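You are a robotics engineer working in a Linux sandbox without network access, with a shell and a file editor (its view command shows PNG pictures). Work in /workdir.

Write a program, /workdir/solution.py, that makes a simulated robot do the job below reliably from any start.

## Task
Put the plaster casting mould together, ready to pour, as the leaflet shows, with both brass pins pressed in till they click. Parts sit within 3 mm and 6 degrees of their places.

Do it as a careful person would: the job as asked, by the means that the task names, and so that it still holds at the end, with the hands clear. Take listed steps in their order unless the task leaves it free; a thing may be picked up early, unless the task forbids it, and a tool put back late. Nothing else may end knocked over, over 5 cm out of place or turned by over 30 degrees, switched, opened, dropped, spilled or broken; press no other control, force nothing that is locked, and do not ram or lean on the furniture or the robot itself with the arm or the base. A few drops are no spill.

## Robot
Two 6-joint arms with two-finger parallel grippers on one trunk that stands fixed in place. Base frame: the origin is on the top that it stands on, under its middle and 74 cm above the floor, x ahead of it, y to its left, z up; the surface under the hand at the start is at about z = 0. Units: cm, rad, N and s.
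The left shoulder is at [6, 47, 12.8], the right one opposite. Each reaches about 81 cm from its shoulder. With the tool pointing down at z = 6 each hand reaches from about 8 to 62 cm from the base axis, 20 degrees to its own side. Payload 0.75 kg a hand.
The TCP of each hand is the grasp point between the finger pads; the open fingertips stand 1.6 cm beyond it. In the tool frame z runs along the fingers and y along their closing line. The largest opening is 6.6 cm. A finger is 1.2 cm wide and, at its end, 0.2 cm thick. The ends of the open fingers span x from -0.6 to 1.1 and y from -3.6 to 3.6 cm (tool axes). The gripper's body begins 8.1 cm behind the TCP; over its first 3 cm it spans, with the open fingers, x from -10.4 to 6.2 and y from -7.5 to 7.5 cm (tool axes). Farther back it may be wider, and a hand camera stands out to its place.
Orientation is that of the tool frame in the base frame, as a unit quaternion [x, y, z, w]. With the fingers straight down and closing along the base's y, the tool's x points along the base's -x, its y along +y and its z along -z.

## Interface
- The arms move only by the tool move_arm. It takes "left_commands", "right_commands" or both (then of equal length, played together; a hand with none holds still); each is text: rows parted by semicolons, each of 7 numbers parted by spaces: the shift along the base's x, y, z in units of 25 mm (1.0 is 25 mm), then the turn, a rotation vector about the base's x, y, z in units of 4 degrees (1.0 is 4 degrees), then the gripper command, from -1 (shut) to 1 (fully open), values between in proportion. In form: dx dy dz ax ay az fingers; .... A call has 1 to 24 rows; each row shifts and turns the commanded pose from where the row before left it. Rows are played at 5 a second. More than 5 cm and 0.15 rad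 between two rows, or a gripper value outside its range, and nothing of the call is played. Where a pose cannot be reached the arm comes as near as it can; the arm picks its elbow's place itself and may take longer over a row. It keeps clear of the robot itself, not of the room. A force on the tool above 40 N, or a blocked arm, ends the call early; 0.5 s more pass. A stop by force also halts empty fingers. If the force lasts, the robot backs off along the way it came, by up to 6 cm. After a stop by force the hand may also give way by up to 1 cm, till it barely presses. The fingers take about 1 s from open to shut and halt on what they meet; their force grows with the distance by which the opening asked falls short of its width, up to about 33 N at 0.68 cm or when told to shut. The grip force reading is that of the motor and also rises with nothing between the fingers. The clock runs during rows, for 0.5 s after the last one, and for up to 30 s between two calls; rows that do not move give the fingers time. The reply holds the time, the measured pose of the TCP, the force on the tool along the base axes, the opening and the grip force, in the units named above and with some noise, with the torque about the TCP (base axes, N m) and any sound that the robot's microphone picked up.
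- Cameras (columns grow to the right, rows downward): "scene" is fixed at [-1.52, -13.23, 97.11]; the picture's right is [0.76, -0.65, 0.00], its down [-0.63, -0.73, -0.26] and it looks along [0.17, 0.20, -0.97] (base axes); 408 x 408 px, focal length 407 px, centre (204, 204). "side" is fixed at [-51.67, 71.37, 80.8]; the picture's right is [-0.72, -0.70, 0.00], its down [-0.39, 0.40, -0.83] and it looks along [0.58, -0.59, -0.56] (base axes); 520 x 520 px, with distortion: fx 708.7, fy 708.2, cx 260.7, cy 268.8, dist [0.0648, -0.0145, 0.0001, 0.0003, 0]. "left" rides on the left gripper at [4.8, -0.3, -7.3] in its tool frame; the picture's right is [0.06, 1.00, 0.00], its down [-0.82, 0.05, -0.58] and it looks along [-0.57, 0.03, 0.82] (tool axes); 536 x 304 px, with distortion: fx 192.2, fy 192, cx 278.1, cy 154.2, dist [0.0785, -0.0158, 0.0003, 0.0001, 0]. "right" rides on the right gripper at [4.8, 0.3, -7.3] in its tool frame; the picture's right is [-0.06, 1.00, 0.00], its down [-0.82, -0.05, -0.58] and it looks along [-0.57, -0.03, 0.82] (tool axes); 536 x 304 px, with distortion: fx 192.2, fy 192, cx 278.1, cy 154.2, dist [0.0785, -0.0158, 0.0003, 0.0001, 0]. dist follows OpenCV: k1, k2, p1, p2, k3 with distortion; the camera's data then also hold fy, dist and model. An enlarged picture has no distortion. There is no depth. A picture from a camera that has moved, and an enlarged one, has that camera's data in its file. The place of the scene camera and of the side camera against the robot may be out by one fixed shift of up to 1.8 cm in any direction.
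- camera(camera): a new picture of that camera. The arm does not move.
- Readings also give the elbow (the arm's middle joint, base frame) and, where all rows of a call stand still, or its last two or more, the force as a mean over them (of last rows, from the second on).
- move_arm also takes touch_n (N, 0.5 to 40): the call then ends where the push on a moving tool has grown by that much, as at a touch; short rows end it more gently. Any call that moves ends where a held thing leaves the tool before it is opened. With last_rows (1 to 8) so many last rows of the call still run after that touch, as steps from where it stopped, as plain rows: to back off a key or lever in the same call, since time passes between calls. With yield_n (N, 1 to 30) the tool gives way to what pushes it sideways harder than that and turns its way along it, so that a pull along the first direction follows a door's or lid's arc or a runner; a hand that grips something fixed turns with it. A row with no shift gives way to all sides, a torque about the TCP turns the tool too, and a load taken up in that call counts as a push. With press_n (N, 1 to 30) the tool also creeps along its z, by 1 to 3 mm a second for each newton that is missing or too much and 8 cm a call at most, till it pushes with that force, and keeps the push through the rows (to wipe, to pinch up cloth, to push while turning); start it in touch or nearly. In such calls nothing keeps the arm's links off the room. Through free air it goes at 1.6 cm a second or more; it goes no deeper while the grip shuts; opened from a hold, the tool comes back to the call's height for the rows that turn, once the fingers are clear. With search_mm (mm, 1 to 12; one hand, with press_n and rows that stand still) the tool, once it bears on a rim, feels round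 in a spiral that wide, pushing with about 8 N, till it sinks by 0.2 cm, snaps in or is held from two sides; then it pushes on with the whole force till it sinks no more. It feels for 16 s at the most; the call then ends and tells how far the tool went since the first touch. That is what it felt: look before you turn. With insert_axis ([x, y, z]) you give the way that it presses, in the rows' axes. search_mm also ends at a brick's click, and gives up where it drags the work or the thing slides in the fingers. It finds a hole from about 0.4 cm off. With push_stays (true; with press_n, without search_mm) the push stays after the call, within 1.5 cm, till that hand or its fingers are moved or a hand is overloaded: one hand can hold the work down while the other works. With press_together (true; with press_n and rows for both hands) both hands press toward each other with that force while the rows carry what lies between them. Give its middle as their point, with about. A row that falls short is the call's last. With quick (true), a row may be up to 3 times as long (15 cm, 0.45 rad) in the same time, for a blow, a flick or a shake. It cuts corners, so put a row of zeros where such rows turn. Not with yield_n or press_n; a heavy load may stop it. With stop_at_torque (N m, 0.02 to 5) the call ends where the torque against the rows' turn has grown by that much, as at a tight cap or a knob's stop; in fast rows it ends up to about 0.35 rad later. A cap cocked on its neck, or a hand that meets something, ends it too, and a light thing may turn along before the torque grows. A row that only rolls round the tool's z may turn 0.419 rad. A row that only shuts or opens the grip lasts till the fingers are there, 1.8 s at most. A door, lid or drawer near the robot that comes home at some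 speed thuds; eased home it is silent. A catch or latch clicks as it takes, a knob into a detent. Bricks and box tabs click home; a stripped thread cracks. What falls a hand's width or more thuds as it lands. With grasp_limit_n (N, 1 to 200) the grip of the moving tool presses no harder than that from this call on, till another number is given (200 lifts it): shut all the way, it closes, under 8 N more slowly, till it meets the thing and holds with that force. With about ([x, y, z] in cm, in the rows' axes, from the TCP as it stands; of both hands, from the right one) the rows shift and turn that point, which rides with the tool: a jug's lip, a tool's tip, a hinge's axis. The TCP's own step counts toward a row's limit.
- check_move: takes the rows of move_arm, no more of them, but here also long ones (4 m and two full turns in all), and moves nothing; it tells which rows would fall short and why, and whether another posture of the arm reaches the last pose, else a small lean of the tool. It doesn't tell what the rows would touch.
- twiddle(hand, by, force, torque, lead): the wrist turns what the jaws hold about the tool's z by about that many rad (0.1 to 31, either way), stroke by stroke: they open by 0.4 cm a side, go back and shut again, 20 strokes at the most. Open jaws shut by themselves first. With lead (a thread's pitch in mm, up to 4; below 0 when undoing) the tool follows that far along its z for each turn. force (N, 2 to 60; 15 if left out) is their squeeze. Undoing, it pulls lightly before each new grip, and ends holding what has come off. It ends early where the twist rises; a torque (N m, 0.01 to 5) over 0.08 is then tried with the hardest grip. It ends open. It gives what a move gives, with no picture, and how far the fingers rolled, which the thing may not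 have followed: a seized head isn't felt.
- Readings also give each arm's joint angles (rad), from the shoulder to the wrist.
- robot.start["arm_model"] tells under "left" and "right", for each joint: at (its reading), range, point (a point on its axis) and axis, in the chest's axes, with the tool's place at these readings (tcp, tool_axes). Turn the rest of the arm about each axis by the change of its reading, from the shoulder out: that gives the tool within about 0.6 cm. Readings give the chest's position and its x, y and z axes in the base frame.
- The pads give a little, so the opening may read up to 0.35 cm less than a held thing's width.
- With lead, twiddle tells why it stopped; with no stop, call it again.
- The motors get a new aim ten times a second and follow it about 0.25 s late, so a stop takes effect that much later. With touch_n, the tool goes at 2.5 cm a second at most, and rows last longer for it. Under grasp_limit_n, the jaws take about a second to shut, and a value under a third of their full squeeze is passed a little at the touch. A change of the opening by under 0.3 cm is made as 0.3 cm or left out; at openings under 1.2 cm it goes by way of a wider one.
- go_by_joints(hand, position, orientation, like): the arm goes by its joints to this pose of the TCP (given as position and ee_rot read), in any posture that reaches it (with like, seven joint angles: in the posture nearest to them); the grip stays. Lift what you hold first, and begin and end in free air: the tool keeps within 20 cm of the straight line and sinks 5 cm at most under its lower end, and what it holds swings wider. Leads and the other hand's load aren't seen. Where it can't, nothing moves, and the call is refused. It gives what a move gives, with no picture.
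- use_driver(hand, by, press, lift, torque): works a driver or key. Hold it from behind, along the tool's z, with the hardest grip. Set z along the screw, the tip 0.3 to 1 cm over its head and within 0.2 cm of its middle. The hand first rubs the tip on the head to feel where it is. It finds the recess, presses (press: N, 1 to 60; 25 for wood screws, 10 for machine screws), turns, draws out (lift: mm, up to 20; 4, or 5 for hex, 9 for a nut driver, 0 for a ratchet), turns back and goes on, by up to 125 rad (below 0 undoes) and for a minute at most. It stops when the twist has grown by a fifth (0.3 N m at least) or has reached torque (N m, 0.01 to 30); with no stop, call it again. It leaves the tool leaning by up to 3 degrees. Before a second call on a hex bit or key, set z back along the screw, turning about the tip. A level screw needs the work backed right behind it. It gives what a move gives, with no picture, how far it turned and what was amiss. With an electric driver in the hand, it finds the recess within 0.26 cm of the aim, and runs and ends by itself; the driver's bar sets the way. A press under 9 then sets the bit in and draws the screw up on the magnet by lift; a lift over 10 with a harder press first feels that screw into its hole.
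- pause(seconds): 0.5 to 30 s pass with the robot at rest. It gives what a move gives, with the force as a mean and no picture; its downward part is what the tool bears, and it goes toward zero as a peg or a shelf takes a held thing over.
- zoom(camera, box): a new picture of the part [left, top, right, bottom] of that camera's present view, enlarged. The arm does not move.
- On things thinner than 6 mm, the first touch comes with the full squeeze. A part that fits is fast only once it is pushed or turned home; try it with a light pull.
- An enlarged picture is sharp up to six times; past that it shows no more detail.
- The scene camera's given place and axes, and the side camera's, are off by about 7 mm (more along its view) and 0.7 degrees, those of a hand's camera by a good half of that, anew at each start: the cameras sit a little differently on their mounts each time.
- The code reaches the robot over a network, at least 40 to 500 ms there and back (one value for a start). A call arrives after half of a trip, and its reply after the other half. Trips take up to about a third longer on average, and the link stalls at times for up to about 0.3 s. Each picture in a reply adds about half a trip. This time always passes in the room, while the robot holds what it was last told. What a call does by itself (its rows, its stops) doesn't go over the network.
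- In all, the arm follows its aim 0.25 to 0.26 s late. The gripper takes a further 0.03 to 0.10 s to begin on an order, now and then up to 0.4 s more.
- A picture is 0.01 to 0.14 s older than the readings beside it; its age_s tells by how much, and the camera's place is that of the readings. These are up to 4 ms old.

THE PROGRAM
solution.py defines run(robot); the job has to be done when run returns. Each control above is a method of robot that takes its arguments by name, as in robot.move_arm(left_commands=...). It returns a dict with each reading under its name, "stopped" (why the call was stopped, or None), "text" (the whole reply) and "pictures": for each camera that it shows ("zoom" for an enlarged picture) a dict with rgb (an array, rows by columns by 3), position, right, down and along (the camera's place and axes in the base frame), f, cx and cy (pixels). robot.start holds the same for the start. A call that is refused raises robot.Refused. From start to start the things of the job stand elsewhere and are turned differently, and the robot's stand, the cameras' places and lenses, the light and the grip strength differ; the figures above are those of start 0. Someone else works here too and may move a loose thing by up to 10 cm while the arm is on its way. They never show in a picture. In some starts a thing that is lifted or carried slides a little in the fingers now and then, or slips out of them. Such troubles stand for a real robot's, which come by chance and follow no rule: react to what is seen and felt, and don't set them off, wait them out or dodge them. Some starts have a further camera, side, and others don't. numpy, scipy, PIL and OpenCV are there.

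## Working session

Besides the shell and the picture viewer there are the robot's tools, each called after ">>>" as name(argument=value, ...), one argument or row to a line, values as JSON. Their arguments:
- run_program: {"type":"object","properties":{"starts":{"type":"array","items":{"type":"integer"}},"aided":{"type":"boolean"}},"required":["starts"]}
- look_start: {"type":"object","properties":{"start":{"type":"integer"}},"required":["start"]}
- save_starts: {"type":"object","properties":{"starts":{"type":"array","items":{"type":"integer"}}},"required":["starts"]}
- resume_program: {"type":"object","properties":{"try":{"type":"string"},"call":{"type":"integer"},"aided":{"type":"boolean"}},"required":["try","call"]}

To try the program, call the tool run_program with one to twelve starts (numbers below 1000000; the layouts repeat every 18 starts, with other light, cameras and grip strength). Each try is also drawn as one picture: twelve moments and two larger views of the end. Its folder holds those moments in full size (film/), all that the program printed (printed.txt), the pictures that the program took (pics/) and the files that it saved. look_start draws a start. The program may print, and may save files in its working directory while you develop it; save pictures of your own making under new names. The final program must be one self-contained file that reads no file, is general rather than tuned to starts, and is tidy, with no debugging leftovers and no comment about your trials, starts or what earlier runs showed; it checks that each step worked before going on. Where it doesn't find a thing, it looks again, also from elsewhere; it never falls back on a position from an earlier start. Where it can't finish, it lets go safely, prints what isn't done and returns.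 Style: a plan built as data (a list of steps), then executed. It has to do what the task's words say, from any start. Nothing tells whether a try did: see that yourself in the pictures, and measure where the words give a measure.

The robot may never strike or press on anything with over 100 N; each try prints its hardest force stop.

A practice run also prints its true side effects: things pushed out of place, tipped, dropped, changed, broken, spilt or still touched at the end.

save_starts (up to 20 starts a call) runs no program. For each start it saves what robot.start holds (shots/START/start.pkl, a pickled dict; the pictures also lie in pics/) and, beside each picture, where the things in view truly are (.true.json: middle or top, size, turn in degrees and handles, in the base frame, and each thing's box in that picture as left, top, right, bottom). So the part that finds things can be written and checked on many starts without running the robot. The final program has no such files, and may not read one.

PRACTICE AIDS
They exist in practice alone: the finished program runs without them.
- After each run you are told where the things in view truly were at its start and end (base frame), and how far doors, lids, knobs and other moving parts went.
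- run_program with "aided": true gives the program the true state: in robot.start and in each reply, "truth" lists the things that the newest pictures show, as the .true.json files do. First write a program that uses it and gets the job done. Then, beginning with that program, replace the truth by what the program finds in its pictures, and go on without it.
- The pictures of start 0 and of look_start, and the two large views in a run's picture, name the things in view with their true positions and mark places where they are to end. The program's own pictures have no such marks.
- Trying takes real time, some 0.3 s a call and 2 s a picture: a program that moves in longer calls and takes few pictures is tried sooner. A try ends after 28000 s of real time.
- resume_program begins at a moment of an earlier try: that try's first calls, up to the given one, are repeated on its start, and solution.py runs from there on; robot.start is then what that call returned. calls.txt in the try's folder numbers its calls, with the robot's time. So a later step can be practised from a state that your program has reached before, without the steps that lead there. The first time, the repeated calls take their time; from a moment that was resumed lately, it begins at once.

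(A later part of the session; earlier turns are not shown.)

```bash
cd /workdir; wc -l src/*.py; cat src/70_skills.py
```

```text
   210 src/10_geometry.py
   169 src/20_parts.py
   394 src/30_vision.py
   336 src/40_arm.py
   527 src/50_world.py
   313 src/60_planner.py
   432 src/70_skills.py
   184 src/80_main.py
  2565 total


# ------------------------------------------------------------------ what the hands do

NUDGES = 0.12 * np.array([(0, 0, 0), (0, 0, 0), (1, 1, 0), (-1, -1, 0), (1, -1, 0), (-1, 1, 0)])


class Worker:
    def __init__(self, world):
        self.world = world

    def space(self, arm, without=()):
        return Space(arm, Terrain(self.world.obstacles(without)), slack=0.018 if arm.held else 0.0)

    # -------------------------------------------------------------- getting about

    def park(self, arm):
        if np.abs(arm.q - PARKED).max() > 0.2:
            arm.follow(self.space(arm).route(PARKED))

    def travel(self, arm, pose, opening=None):
        """Take a hand to a pose. To have an opening there, its fingers shut before it goes, or open afterwards."""
        for other in self.world.arms:
            if other is not arm:
                self.park(other)
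        if opening is not None and opening < arm.width:
            self.narrow(arm, opening)
        arm.follow(self.space(arm).route(arm.readings_at(pose)))
        if opening is not None:
            arm.set_jaws(opening)

    def narrow(self, arm, opening):
        """Bring empty fingers closer together, at a place where nothing is between them."""
        if self.space(arm).rooms(np.tile(arm.q, (6, 1)), np.linspace(opening, arm.width, 6))[0].min() < 0.3:
            self.park(arm)
        arm.set_jaws(opening)
        if arm.width > opening + 0.6:
            arm.set_jaws(WIDEST)
            raise Trouble(f"something is between the fingers of the {arm.name} hand")

    def get_ready(self):
        """Take both arms up above all things, and aside."""
        for arm in self.world.arms:
            arm.take_over(max(33 - arm.pose[2, 3], 1.0))
            arm.follow([np.r_[arm.q[0], PARKED[1:5], arm.q[5]], PARKED])

    def get_clear(self, arm):
        """Bring a hand out into free air and set down what it still holds."""
        if arm.held:
            arm.send([], rest=4)
            if not self.still_holds(arm):
                self.world.forget(arm.held)
                arm.held = None
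        if self.space(arm).least_room(arm.q) < 2:
            ways = [Z] if arm.held else [-arm.pose[:3, 2], unit(Z - arm.pose[:3, 2]), Z]
            for pose in (shift(distance * way) @ arm.pose for distance in (4, 2) for way in ways):
                if posture_room(arm.readings_at(pose), JOINT_ENDS) > 0.01:
                    arm.glide(pose, pace=0.3)
                    break
        if arm.astray:
            arm.take_over(1.0)
        if arm.held:
            self.set_down(arm)

    # -------------------------------------------------------------- looking

    def view_of(self, arm, thing, distance, earlier, along=(0, 0, 0)):
        """A hand's picture of a thing from where it shows well, unlike some earlier postures, rather along an axis."""
        poses, costs = self.space(arm).viewpoints(thing.middle, distance)
        postures = arm.readings_at(poses)
        costs += 0.2 * np.linalg.norm(postures - arm.q, axis=1)
        costs -= 14 * np.abs(unit((poses @ arm.camera.local)[:, :3, 3] - thing.middle) @ along)
        for q in earlier:
            costs += 4 * np.exp(-np.linalg.norm((postures - q) * (2, 2, 2, 1, 1, 0.7), axis=1))
        for k in np.flatnonzero(np.isfinite(costs)):
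            costs[k] -= 8 * self.world.share_seen(arm.camera.lens, poses[k] @ arm.camera.local, thing)
        if np.isfinite(costs.min()):
            self.travel(arm, poses[costs.argmin()], WIDEST)
        earlier.append(arm.q)
        return arm.camera.picture()

    def calibrate(self, arm):
        """Learn an arm's errors by looking at the foot from postures that differ."""
        world, good = self.world, 0
        with world.belief.on_trial():
            for _ in range(7):
                view = self.view_of(arm, world.foot, 28 - 2.5 * good, arm.outlooks)
                world.observe_fingers(arm, view)
                good += bool(world.observe(arm.camera, view, world.foot, enough=0.68 - 0.01 * len(arm.outlooks)))
                if good > 1:
                    world.review(arm.camera, view, without=[world.foot])
                if good == 4:
                    arm.calibrated = True
                    return
            raise Trouble(f"the {arm.name} hand does not make out the foot")

    def hand_views(self):
        """Pictures from the hands: of the mould, and then first of places that the camera overhead cannot see."""
        world, scene = self.world, self.world.fixed[0]
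        if any(thing.goal for thing in world.things):
            for arm in world.arms:
                yield arm, self.view_of(arm, world.foot, 26, [])
        spots = moved(world.board.pose, grid(np.arange(-42, 43, 1.5), np.arange(-21, 22, 1.5), [1.5]))
        spots = spots[world.obstacles()[map_cells(spots)] < 2]
        unseen = np.where(in_sight(scene.current(scene.lens), spots, world.screens(scene)), 0.05, 1.0)
        for mirage in world.mirages[-2:]:
            unseen[np.linalg.norm((spots - mirage.middle)[:, :2], axis=1) < 4] = 10
        near = np.linalg.norm(spots[:, None] - spots, axis=2) < 9
        for _ in range(10):
            spot, options = spots[np.argmax(near @ unseen)], []
            for arm in world.arms:
                poses, costs = self.space(arm).viewpoints(spot, 26)
                for pose in poses[costs < min(costs.min() + 1.5, 6)]:
                    lens = View(arm.camera.lens.rgb, pose @ arm.camera.local, arm.camera.lens.f, arm.camera.lens.centre)
                    seen = np.linalg.norm(spots - lens.eye, axis=1) < 36
                    seen[seen] = in_sight(lens, spots[seen], [(*thing.item, 0.5) for thing in world.things
                                                              if thing.kind is not BOARD])
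                    options.append((unseen @ seen, arm, pose, seen))
            unseen[np.linalg.norm(spots - spot, axis=1) < 9] *= 0.5
            if options:
                _, arm, pose, seen = max(options, key=lambda option: option[0])
                unseen[seen] *= 0.03
                self.travel(arm, pose, WIDEST)
                yield arm, arm.camera.picture()

    def survey(self, from_scratch):
        """Bring what is known of all things up to date with the fixed cameras."""
        world = self.world
        for arm in world.arms:
            self.park(arm)
        if from_scratch:
            world.doubt_all()
        for camera in world.fixed:
            view = camera.mosaic()
            for thing in world.review(camera, view):
                if camera is world.fixed[0] and not (thing.goal and self.is_still_there(thing)):
                    world.forget(thing)
            for kind in world.missing():
                world.find(camera, view, kind)
            if camera is world.fixed[0] and camera.white is not None:
                world.map_cloth(camera, view)
            if not world.missing():
                break
        if {BOARD, FOOT} & set(world.missing()):
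            raise Trouble("the foot on its board is not to be seen")

    def shows(self, arm, thing, earlier):
        """Whether a thing is borne out from a new side."""
        view = self.view_of(arm, thing, 17, earlier)
        return self.world.refit(arm.camera, view, thing, AT_REST)

    def is_still_there(self, thing):
        """Ask a hand about a thing of which the camera overhead is in doubt."""
        arm = self.nearest_first(thing)[0]
        verdict = self.shows(arm, thing, thing.outlooks)
        self.park(arm)
        return verdict is not False

    def nearest_first(self, thing):
        return sorted(self.world.arms, key=lambda arm: np.linalg.norm(arm.shoulder - thing.middle))

    def make_sure(self, thing):
        """Look at a thing from the side till it is clear which way round it lies."""
        for arm in self.nearest_first(thing):
            earlier = []
            while thing.ambiguous and len(earlier) < 2:
                view = self.view_of(arm, thing, 17, earlier, along=thing.pose[:3, :3] @ thing.kind.telling)
                if self.world.refit(arm.camera, view, thing, AT_REST) is False:
                    self.lose(thing)
                self.world.tell_apart(arm.camera, view, thing)
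        thing.ambiguous = False

    def look_again(self, thing):
        if not self.shows(self.nearest_first(thing)[0], thing, thing.outlooks):
            self.lose(thing)

    def lose(self, thing):
        if self.world.look([thing], self.world.fixed) != [False]:
            self.world.mirages.append(thing)
        self.world.forget(thing)
        raise Trouble(f"the {thing.kind.name} is not where it was thought to be")

    def search(self, kinds):
        """Look with the hands for things that the fixed cameras do not show."""
        world = self.world
        for arm, view in self.hand_views():
            world.review(arm.camera, view)
            known = list(world.things)
            for kind in world.missing():
                world.find(arm.camera, view, kind)
            for thing in [thing for thing in world.things if thing not in known]:
                if not self.shows(arm, thing, [arm.q]):
                    world.forget(thing)
            if not kinds & set(world.missing()):
                return

    # -------------------------------------------------------------- picking up

    def confirm(self, arm, thing, opening):
        """Look closely at a thing that is about to be taken, and at its neighbours."""
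        world, view, stand = self.world, arm.camera.picture(), arm.pose
        is_there = world.refit(arm.camera, view, thing, AT_REST)
        for other in world.review(arm.camera, view, without=[thing]):
            verdict = world.look([other], world.fixed)[0]
            if verdict is False or (verdict is None and not other.doubted):
                other.doubted = True
                raise Trouble(f"the {other.kind.name} seems to have been moved")
        if is_there is None and (is_there := self.shows(arm, thing, [arm.q])):
            self.travel(arm, stand, opening)
        if not is_there:
            self.lose(thing)
        if thing.bottom < BOARD_TOP + 1:
            world.rest(thing)

    def pick(self, transfer):
        """Take a part and lift it. Does nothing if a close look shows that the grasp has to be chosen anew."""
        thing, arm, grasp, kind = transfer.thing, transfer.arm, transfer.grasp, transfer.thing.kind
        thing.displace(transfer.variant)

        def cost():
            return self.space(arm, [thing]).rate_handling(thing.pose[None] @ grasp.pose, grasp.width, grasp.opening)[0]

        planned = cost()
        arm.tried.append(thing.pose @ grasp.pose)
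        self.travel(arm, backed(thing.pose @ grasp.pose, STAND_OFF), grasp.opening)
        self.confirm(arm, thing, grasp.opening)
        if cost() > planned + 1.5:
            return
        arm.settle(backed(thing.pose @ grasp.pose, 2.4), within=0.15)
        if self.world.look([thing], [arm.camera]) == [False]:
            raise Trouble(f"the {kind.name} has gone from under the hand")
        arm.settle(backed(thing.pose @ grasp.pose, 1.2), within=0.09)
        way = (thing.pose @ grasp.pose - arm.pose)[:3, 3]
        blocked = arm.push(unit(way), np.linalg.norm(way), limit=7) < np.linalg.norm(way) - 0.7
        if not blocked:
            arm.push(-Z, kind.feel_down, limit=4)
            arm.set_jaws(0)
        if blocked or not -0.5 < arm.width - grasp.width < 0.35:
            arm.set_jaws(max(grasp.opening, arm.width + 0.4 * (not blocked)))
            raise Trouble(f"the fingers did not get the {kind.name}")
        arm.held, arm.grasp, thing.goal, thing.match = thing, grasp, None, 1.0
        thing.ride_on(arm)
        thing.loosen(spread((0.05, 0.2, 0.05), (0.06, 0.04, 0.06)), arm.pose @ shift(TIP))
        self.lift(arm)

    def lift(self, arm):
        """Raise the part just taken. If it is seen to have slid in the fingers, it goes back to be taken anew."""
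        thing = arm.held
        pinched = moved(inverse(thing.local), TIP)
        arm.glide(raised(arm.pose, LIFT), pace=0.3)
        if not self.sees_held(arm, arm.camera.picture()) or np.linalg.norm(moved(thing.local, pinched) - TIP) > 0.7:
            if self.still_holds(arm):
                self.lower_and_leave(arm, LIFT + 0.3)
            raise Trouble(f"the {thing.kind.name} has slid in the {arm.name} hand")

    @staticmethod
    def still_holds(arm):
        return arm.width > min(0.6 * arm.grasp.width, 1.5)

    def sees_held(self, arm, view):
        """See how the part lies in the fingers. Tells whether it is still there."""
        thing, pinch = arm.held, inverse(arm.held.local) @ shift(TIP)
        return self.still_holds(arm) and self.world.refit(arm.camera, view, thing, IN_FINGERS, at=pinch,
                                                          ceiling=thing.match + 0.04) is not False

    def drag(self, thing, arm, touch, way):
        """Draw a part along by the shut fingertips on its top."""
        point = inverse(touch)[:3, 3]
        self.travel(arm, shift(thing.top + 3.5 * Z) @ touch, 0.0)
        self.world.look([self.world.foot, thing], [arm.camera])
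        arm.settle(shift(thing.top + 0.4 * Z) @ touch, 0.08, point)
        arm.push(-Z, 0.7, 4, point)
        gone = arm.push(unit(way), np.linalg.norm(way), 9, point, bearing=4)
        thing.local, thing.shunts = shift(gone * unit(way)) @ thing.local, thing.shunts + 1
        thing.may_have_moved((0.5, 0.5, 0.05), (0.02, 0.02, 0.15))
        arm.glide(raised(arm.pose, 2.0), pace=0.2)
        self.look_again(thing)

    # -------------------------------------------------------------- putting down

    @staticmethod
    def hold(arm):
        return Grasp(inverse(arm.held.local), arm.grasp.width, 0.0)

    def sight(self, arm, goal, cameras=()):
        """Look at the held part and at what is to take it."""
        world, view = self.world, arm.camera.picture()
        if not self.sees_held(arm, view):
            raise Trouble(f"the {goal.step.name} has slipped in the {arm.name} hand")
        if world.observe(arm.camera, view, goal.foot) is False and world.look([goal.foot], world.fixed) != [True]:
            raise Trouble("the foot is not where it was thought to be")
        for thing in world.things:
            if thing.goal:
                world.observe(arm.camera, view, thing)
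        world.look([goal.foot, *goal.bearers, arm.held], cameras)

    def put(self, arm, goal):
        """Bring the held part over its place, lower it in, let go and see how it sits."""
        thing, step = arm.held, goal.step
        costs = self.space(arm).rate_goal(step.kind, [self.hold(arm)], goal)[..., 0]
        if not np.isfinite(costs.min()):
            raise Trouble(f"the {step.name} cannot be put in as it is held")
        drop, variant = best_index(costs)
        drop, aside = step.drops[drop], goal.pose[:3, :3] @ step.aside
        thing.displace(inverse(variants(step.kind)[variant]))

        def over(height, offset):
            return shift(height * Z + offset) @ goal.pose @ inverse(thing.local)

        def lower(limit):
            """Go down to where the part may be let go; gives the height that is left."""
            height = (thing.pose - goal.pose)[2, 3]
            return height - arm.push(-Z, height - drop + 0.5 * (drop == 0), limit, thing.local[:3, 3])

        arm.tried.append(over(drop, 0))
        self.travel(arm, over(step.rise, aside))
        goal.foot.may_have_moved((0.03, 0.03, 0.003), (0.0005, 0.0005, 0.004))
        self.sight(arm, goal, self.world.fixed)
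        arm.settle(over(step.rise, 0.6 * aside), 0.25, thing.local[:3, 3])
        for nudge in NUDGES:
            for height, offset, within in ((0.8, 0.3 * aside, 0.12), (0.35, nudge, 0.08)):
                arm.settle(over(step.entry + height, offset), within, thing.local[:3, 3])
                self.sight(arm, goal)
            arm.settle(over(step.entry + 0.35, nudge), 0.055, thing.local[:3, 3])
            left = lower(5)
            if left < max(drop + 0.25, step.entry - 0.35):
                break
            arm.glide(raised(arm.pose, 0.8), pace=0.2)
        else:
            raise Trouble(f"the {step.name} does not go in")
        if left > drop + 0.4:
            lower(10)
        thing.goal, thing.presses = goal, 0
        self.let_go(arm, goal.foot)
        self.inspect(arm, thing)

    def set_down(self, arm, stops=()):
        """Lower the held part onto the board by feel: at one of some stops, or else wherever and however it can be."""
        thing = arm.held
        for poses in (np.reshape(stops, (-1, 4, 4)), resting_places(self.world, thing),
                      resting_places(self.world, thing, rests=[(-thing.pose[2, :3], ALL_ROUND)])):
            costs = self.space(arm).rate_grasps(thing.kind, [self.hold(arm)], poses)
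            if np.isfinite(costs).any():
                break
        else:
            raise Trouble(f"there is no room to set the {thing.kind.name} down")
        place, variant, _ = best_index(costs + np.linspace(0, 1, len(costs))[:, None, None])
        tool = poses[place] @ variants(thing.kind)[variant] @ inverse(thing.local)
        self.travel(arm, raised(tool, LIFT))
        arm.settle(raised(tool, 1.8), within=0.2)
        self.lower_and_leave(arm, 3.0)
        thing.shunts += 1

    def lower_and_leave(self, arm, depth):
        thing = arm.held
        arm.push(-Z, depth, limit=4)
        self.let_go(arm, None)
        thing.may_have_moved(0.15, 0.04)
        self.world.rest(thing)

    def let_go(self, arm, base):
        thing, arm.held = arm.held, None
        thing.ride_on(base)
        arm.set_jaws(max(arm.grasp.opening, arm.width + 0.8))
        arm.glide(backed(arm.pose, 2), pace=0.2)
        arm.glide(backed(arm.pose, STAND_OFF - 2))

    def inspect(self, arm, thing):
        """See where a part has come to rest after the hand has left it."""
        world, foot, earlier = self.world, thing.goal.foot, []
        left_at, home = thing.local, inverse(foot.pose) @ thing.goal.pose
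        likely = raised(home, thing.goal.step.drops[0])
        for attempt in range(3):
            thing.local = likely
            if attempt or world.share_seen(arm.camera.lens, arm.camera.pose, thing) < 0.45 \
                    or self.space(arm).rooms(arm.q, np.array(WIDEST))[0] < 0.5:
                thing.local = blend(likely, left_at, 0.3)
                view = self.view_of(arm, thing, 17, earlier)
                thing.local = likely
            else:
                arm.set_jaws(WIDEST)
                view = arm.camera.picture()
            world.review(arm.camera, view, without=[thing])
            if world.refit(arm.camera, view, thing, SEATED, [left_at, blend(likely, left_at, 0.5)]):
                if world.has_toppled(arm.camera, view, thing.kind, thing.pose, [thing]):
                    break
                world.look([foot, thing], world.fixed)
                if thing.local[2, 3] > home[2, 3] - 0.3:
                    return
        world.forget(thing)
        raise Trouble(f"the {thing.kind.name} has not stayed where it was put")

    def press(self, thing):
        """Push a part home from above with the shut fingertips, and draw it into place if it slides.

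        A pin that gives no click counts as home only once a further press feels it to be.
        """
        world, goal = self.world, thing.goal
        top = Z * thing.kind.shape.corners[:, 2].max()
        travel = max((thing.pose - goal.pose)[2, 3], 0.0)
        cost, arm, touch = plan_touch(world, thing, moved(thing.pose, top) + np.outer((0, -travel, 1.5, 3.5), Z))
        point, thing.presses = inverse(touch)[:3, 3], thing.presses + 1
        if not np.isfinite(cost):
            return

        def over(height):
            return shift(moved(thing.pose, top) + height * Z) @ touch

        self.travel(arm, over(3.5), 0.0)
        if world.look([goal.foot, thing], [arm.camera])[1] is False:
            return self.inspect(arm, thing)
        clicks = arm.clicks
        arm.settle(over(0.4), 0.08, point)
        if arm.clicks == clicks:
            arm.push(-Z, travel + 1.1, goal.step.press, point)
        felt = (moved(arm.pose, point) - moved(goal.pose, top))[2]
        thing.clicked = goal.step.clicks and (arm.clicks > clicks or (abs(felt) < 0.25 and thing.presses > 1))
        if thing.clicked:
            thing.fix(goal.step.place)
            thing.may_have_moved(0.05, 0.02)
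        elif felt < -0.55:
            world.forget(thing)
            raise Trouble(f"the fingertips did not meet the {thing.kind.name}")
        else:
            thing.displace(shift(0, 0, max(felt, 0.0) - travel))
        if goal.step.slides:
            way = (moved(goal.pose, top) - moved(thing.pose, top)) * (1, 1, 0)
            arm.push(unit(way), np.linalg.norm(way), 7, point, bearing=5)
        arm.glide(raised(arm.pose, 1.0), pace=0.2)
        arm.glide(over(3.5))
        if not thing.clicked:
            self.inspect(arm, thing)
```

```bash
cd /workdir; cat src/80_main.py; cat build.sh; cat sub.py
```

```text
# ------------------------------------------------------------------ the job

def on_foot(x, y, z, heading=0.0):
    return turn(Z * heading) @ shift(x, y, FOOT_TOP + z)


PIN_FIT = dict(entry=1.4, rise=3.2, drops=(0.5, 0.85), press=33, clicks=True)
HALF_FIT = dict(entry=2.6, rise=4.4, aside=(1.3, 0, 0))
CLAMP_FIT = dict(entry=3.25, rise=5.8, drops=(0.0, 0.8, 1.6, 2.4), aside=(0, 0.5, 0), rests_on=HALF, press=15,
                 slides=True)

PLAN = [
    Step("first pin", PIN, on_foot(PIN_SPACING, 0, -1.4), **PIN_FIT),
    Step("second pin", PIN, on_foot(PIN_SPACING, 0, -1.4, np.pi), **PIN_FIT),
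    Step("first half", HALF, on_foot(0, 0, 0), **HALF_FIT),
    Step("second half", HALF, on_foot(0, 0, 0, np.pi), **HALF_FIT),
    Step("first clamp", CLAMP, on_foot(0, 5.15, 1.75), **CLAMP_FIT),
    Step("second clamp", CLAMP, on_foot(0, 5.15, 1.75, np.pi), **CLAMP_FIT),
    Step("collar", COLLAR, on_foot(0, 0, 9.55), entry=0.65, rise=2.45, rests_on=HALF),
    Step("funnel", FUNNEL, on_foot(0, 0, 10.75), entry=2.0, rise=3.8, rests_on=COLLAR),
]

ALLOWED = np.array([0.3, 6 * DEG])
AIMED_AT, PUT_UP_WITH = 0.7, 1.4        # shares of what is allowed: at first, and where nothing more can be done
MOST_MOVES, MOST_TRIES, MOST_REPEATS = 80, 4, 8


def misfit(kind, pose, place):
    """How far a part's middle is from where it belongs, and by how much it is turned."""
    distance = np.linalg.norm(moved(pose, kind.shape.centre) - moved(place, kind.shape.centre))
    twins = pose @ np.array(kind.twins)
    if kind.is_round:
        return np.array([distance, angle_between(twins[:, :3, 2], place[:3, 2]).min()])
    return np.array([distance, np.linalg.norm(rotvec_of(inverse(place) @ twins), axis=1).min()])


class Job:
    def __init__(self, robot, plan):
        self.plan, self.setbacks = plan, (Trouble, robot.Refused, ValueError, LookupError, cv2.error)
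        self.world = World(robot, [(step.kind, step.place) for step in plan])
        self.worker = Worker(self.world)
        self.tries, self.shares = dict.fromkeys(plan, 0), dict.fromkeys(plan, AIMED_AT)

    def fitted(self, step):
        return next((thing for thing in self.world.things if thing.goal and thing.goal.step is step), None)

    def goal(self, step):
        return Goal(step, self.world.foot, [thing for thing in self.world.all_of(step.rests_on) if thing.goal])

    def is_built_on(self, step):
        return not step.slides and any(self.fitted(later) for later in self.plan[self.plan.index(step):]
                                       if later.kind is not step.kind)

    def is_done(self, step, share):
        """Whether a step's part sits right, to within a share of what is allowed."""
        thing = self.fitted(step)
        if thing is None:
            return False
        if step.clicks:
            return thing.clicked or self.is_built_on(step)
        return np.all(misfit(step.kind, thing.local, step.place) < share * ALLOWED)

    def left_to_do(self):
        return [step for step in self.plan if not self.is_done(step, self.shares[step])]

    def take_stock(self, from_scratch):
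        """Free the hands, find all things anew, and see which of them are in their places."""
        world, worker = self.world, self.worker
        for arm in world.arms:
            worker.get_clear(arm)
        worker.survey(from_scratch)
        for arm in world.arms[::-1]:
            if not arm.calibrated:
                worker.calibrate(arm)
        if set(world.missing()) & set(PARTS):
            worker.search(set(world.missing()) & set(PARTS))
        for step in self.plan:
            for thing in world.all_of(step.kind):
                near = np.all(misfit(step.kind, thing.pose, world.foot.pose @ step.place) < ALLOWED)
                if near and not thing.goal and not self.fitted(step):
                    thing.displace(min(variants(step.kind),
                                       key=lambda variant: gap(thing.pose @ variant, world.foot.pose @ step.place)[1]))
                    thing.goal = self.goal(step)
                    thing.ride_on(world.foot)

    def bring(self, step):
        """Carry a loose part to a step's place or to where it can be taken better, or else out of the way."""
        world, worker, goal = self.world, self.worker, self.goal(step)
        loose = [thing for thing in world.loose_parts() if thing.kind is step.kind]
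        if not loose:
            raise Trouble(f"the {step.name} is not to be found")
        strays = [thing for thing in world.loose_parts() if world.is_over_foot(thing)]
        for thing in loose + strays:
            worker.make_sure(thing)
        transfers = [plan_transfer(world, thing, None, resting_places(world, thing))
                     for thing in strays if thing not in loose]
        transfers.append(plan_move(world, [thing for thing in loose if thing in strays] or loose, goal))
        transfer = next((transfer for transfer in transfers if np.isfinite(transfer.cost)), None)
        if transfer is None:
            for thing in loose:
                worker.look_again(thing)
                if thing.shunts < MOST_REPEATS and (drag := plan_drag(world, thing)):
                    return worker.drag(thing, *drag)
            raise Trouble(f"no way was found to bring the {step.name}")
        worker.pick(transfer)
        if transfer.arm.held and not len(transfer.stops):
            self.tries[step], self.shares[step] = self.tries[step] + 1, AIMED_AT
            worker.put(transfer.arm, goal)
        elif transfer.arm.held:
            worker.set_down(transfer.arm, transfer.stops)

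    def can_press(self, step, thing):
        offset = (thing.pose - thing.goal.pose)[:3, 3]
        near = np.linalg.norm(offset[:2]) < (0.7 if step.slides else 0.4)
        return (step.press and near and misfit(step.kind, thing.local, step.place)[1] < 12 * DEG
                and (step.clicks or step.slides or offset[2] > 0.15) and thing.presses < (4 if step.clicks else 3))

    def can_redo(self, step, thing):
        is_fast = step.clicks and (thing.local - step.place)[2, 3] < 0.28
        if is_fast or self.tries[step] >= (2 if self.is_done(step, 0.9) else MOST_TRIES):
            return False
        return np.isfinite(plan_delivery(self.world, [thing], thing.goal).cost)

    def advance(self, step):
        """Make one move toward getting a step done."""
        thing = self.fitted(step)
        if thing is None:
            self.bring(step)
        elif not self.is_built_on(step) and self.can_press(step, thing):
            self.worker.press(thing)
        elif not self.is_built_on(step) and self.can_redo(step, thing):
            thing.goal = None
            thing.ride_on(None)
        elif self.shares[step] < PUT_UP_WITH:
            self.shares[step] = PUT_UP_WITH
        else:
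            raise GiveUp(f"the {step.name} cannot be made to sit right")

    def carry_out(self):
        """Work through the plan in its order, taking stock after any trouble and before calling it done.

        A trouble that keeps coming back casts doubt on all that has been learnt.
        """
        self.worker.get_ready()
        up_to_date, troubles, repeats = False, [], 0
        for _ in range(MOST_MOVES):
            try:
                if not up_to_date or not self.left_to_do():
                    self.take_stock(from_scratch=repeats == MOST_REPEATS // 2)
                    up_to_date, repeats = True, 0
                    if not self.left_to_do():
                        return
                step = self.left_to_do()[0]
                for earlier in self.plan[:self.plan.index(step)]:
                    self.shares[earlier] = max(self.shares[earlier], 1.0)
                self.advance(step)
            except self.setbacks as trouble:
                troubles.append([word for word in str(trouble).split() if word.isalpha()])
                up_to_date, repeats = False, troubles.count(troubles[-1])
                if repeats > MOST_REPEATS:
                    raise GiveUp(trouble) from trouble
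                print(f"Looking afresh, since {trouble}")

    def withdraw(self):
        """Leave nothing in the hands, and the hands clear of everything."""
        for arm in self.world.arms:
            try:
                self.worker.get_clear(arm)
                self.worker.park(arm)
            except self.setbacks as trouble:
                print(f"The {arm.name} arm stays where it is: {trouble}")


def run(robot):
    job = Job(robot, PLAN)
    try:
        job.carry_out()
    except (GiveUp, *job.setbacks) as reason:
        print(f"Giving up: {reason}")
    job.withdraw()
    left = [step.name for step in PLAN if not job.is_done(step, 1.0)]
    print(f"Not done: {', '.join(left)}" if left else "The mould is together and ready to pour.")
#!/bin/sh
cd /workdir; cat src/*.py > solution.py
[ "$1" = final ] || cat devlog.py >> solution.py
[ "$1" = faults ] && cat faults.py >> solution.py
[ "$1" = faults2 ] && cat faults2.py >> solution.py
python3 -c "import ast;ast.parse(open('solution.py').read())"
def sub(f,a,b,n=1):
    f='/workdir/'+f if '/' in f or f.endswith('.py') else [x for x in __import__('glob').glob('/workdir/src/*.py') if f in x][0]
    s=open(f).read(); assert a in s,(f,a); open(f,'w').write(s.replace(a,b) if n==0 else s.replace(a,b,n))
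def between(f,a,b,new):
    f=[x for x in __import__('glob').glob('/workdir/src/*.py') if f in x][0]
    s=open(f).read(); i=s.index(a); j=s.index(b,i) if b else len(s); open(f,'w').write(s[:i]+new+s[j:])
```

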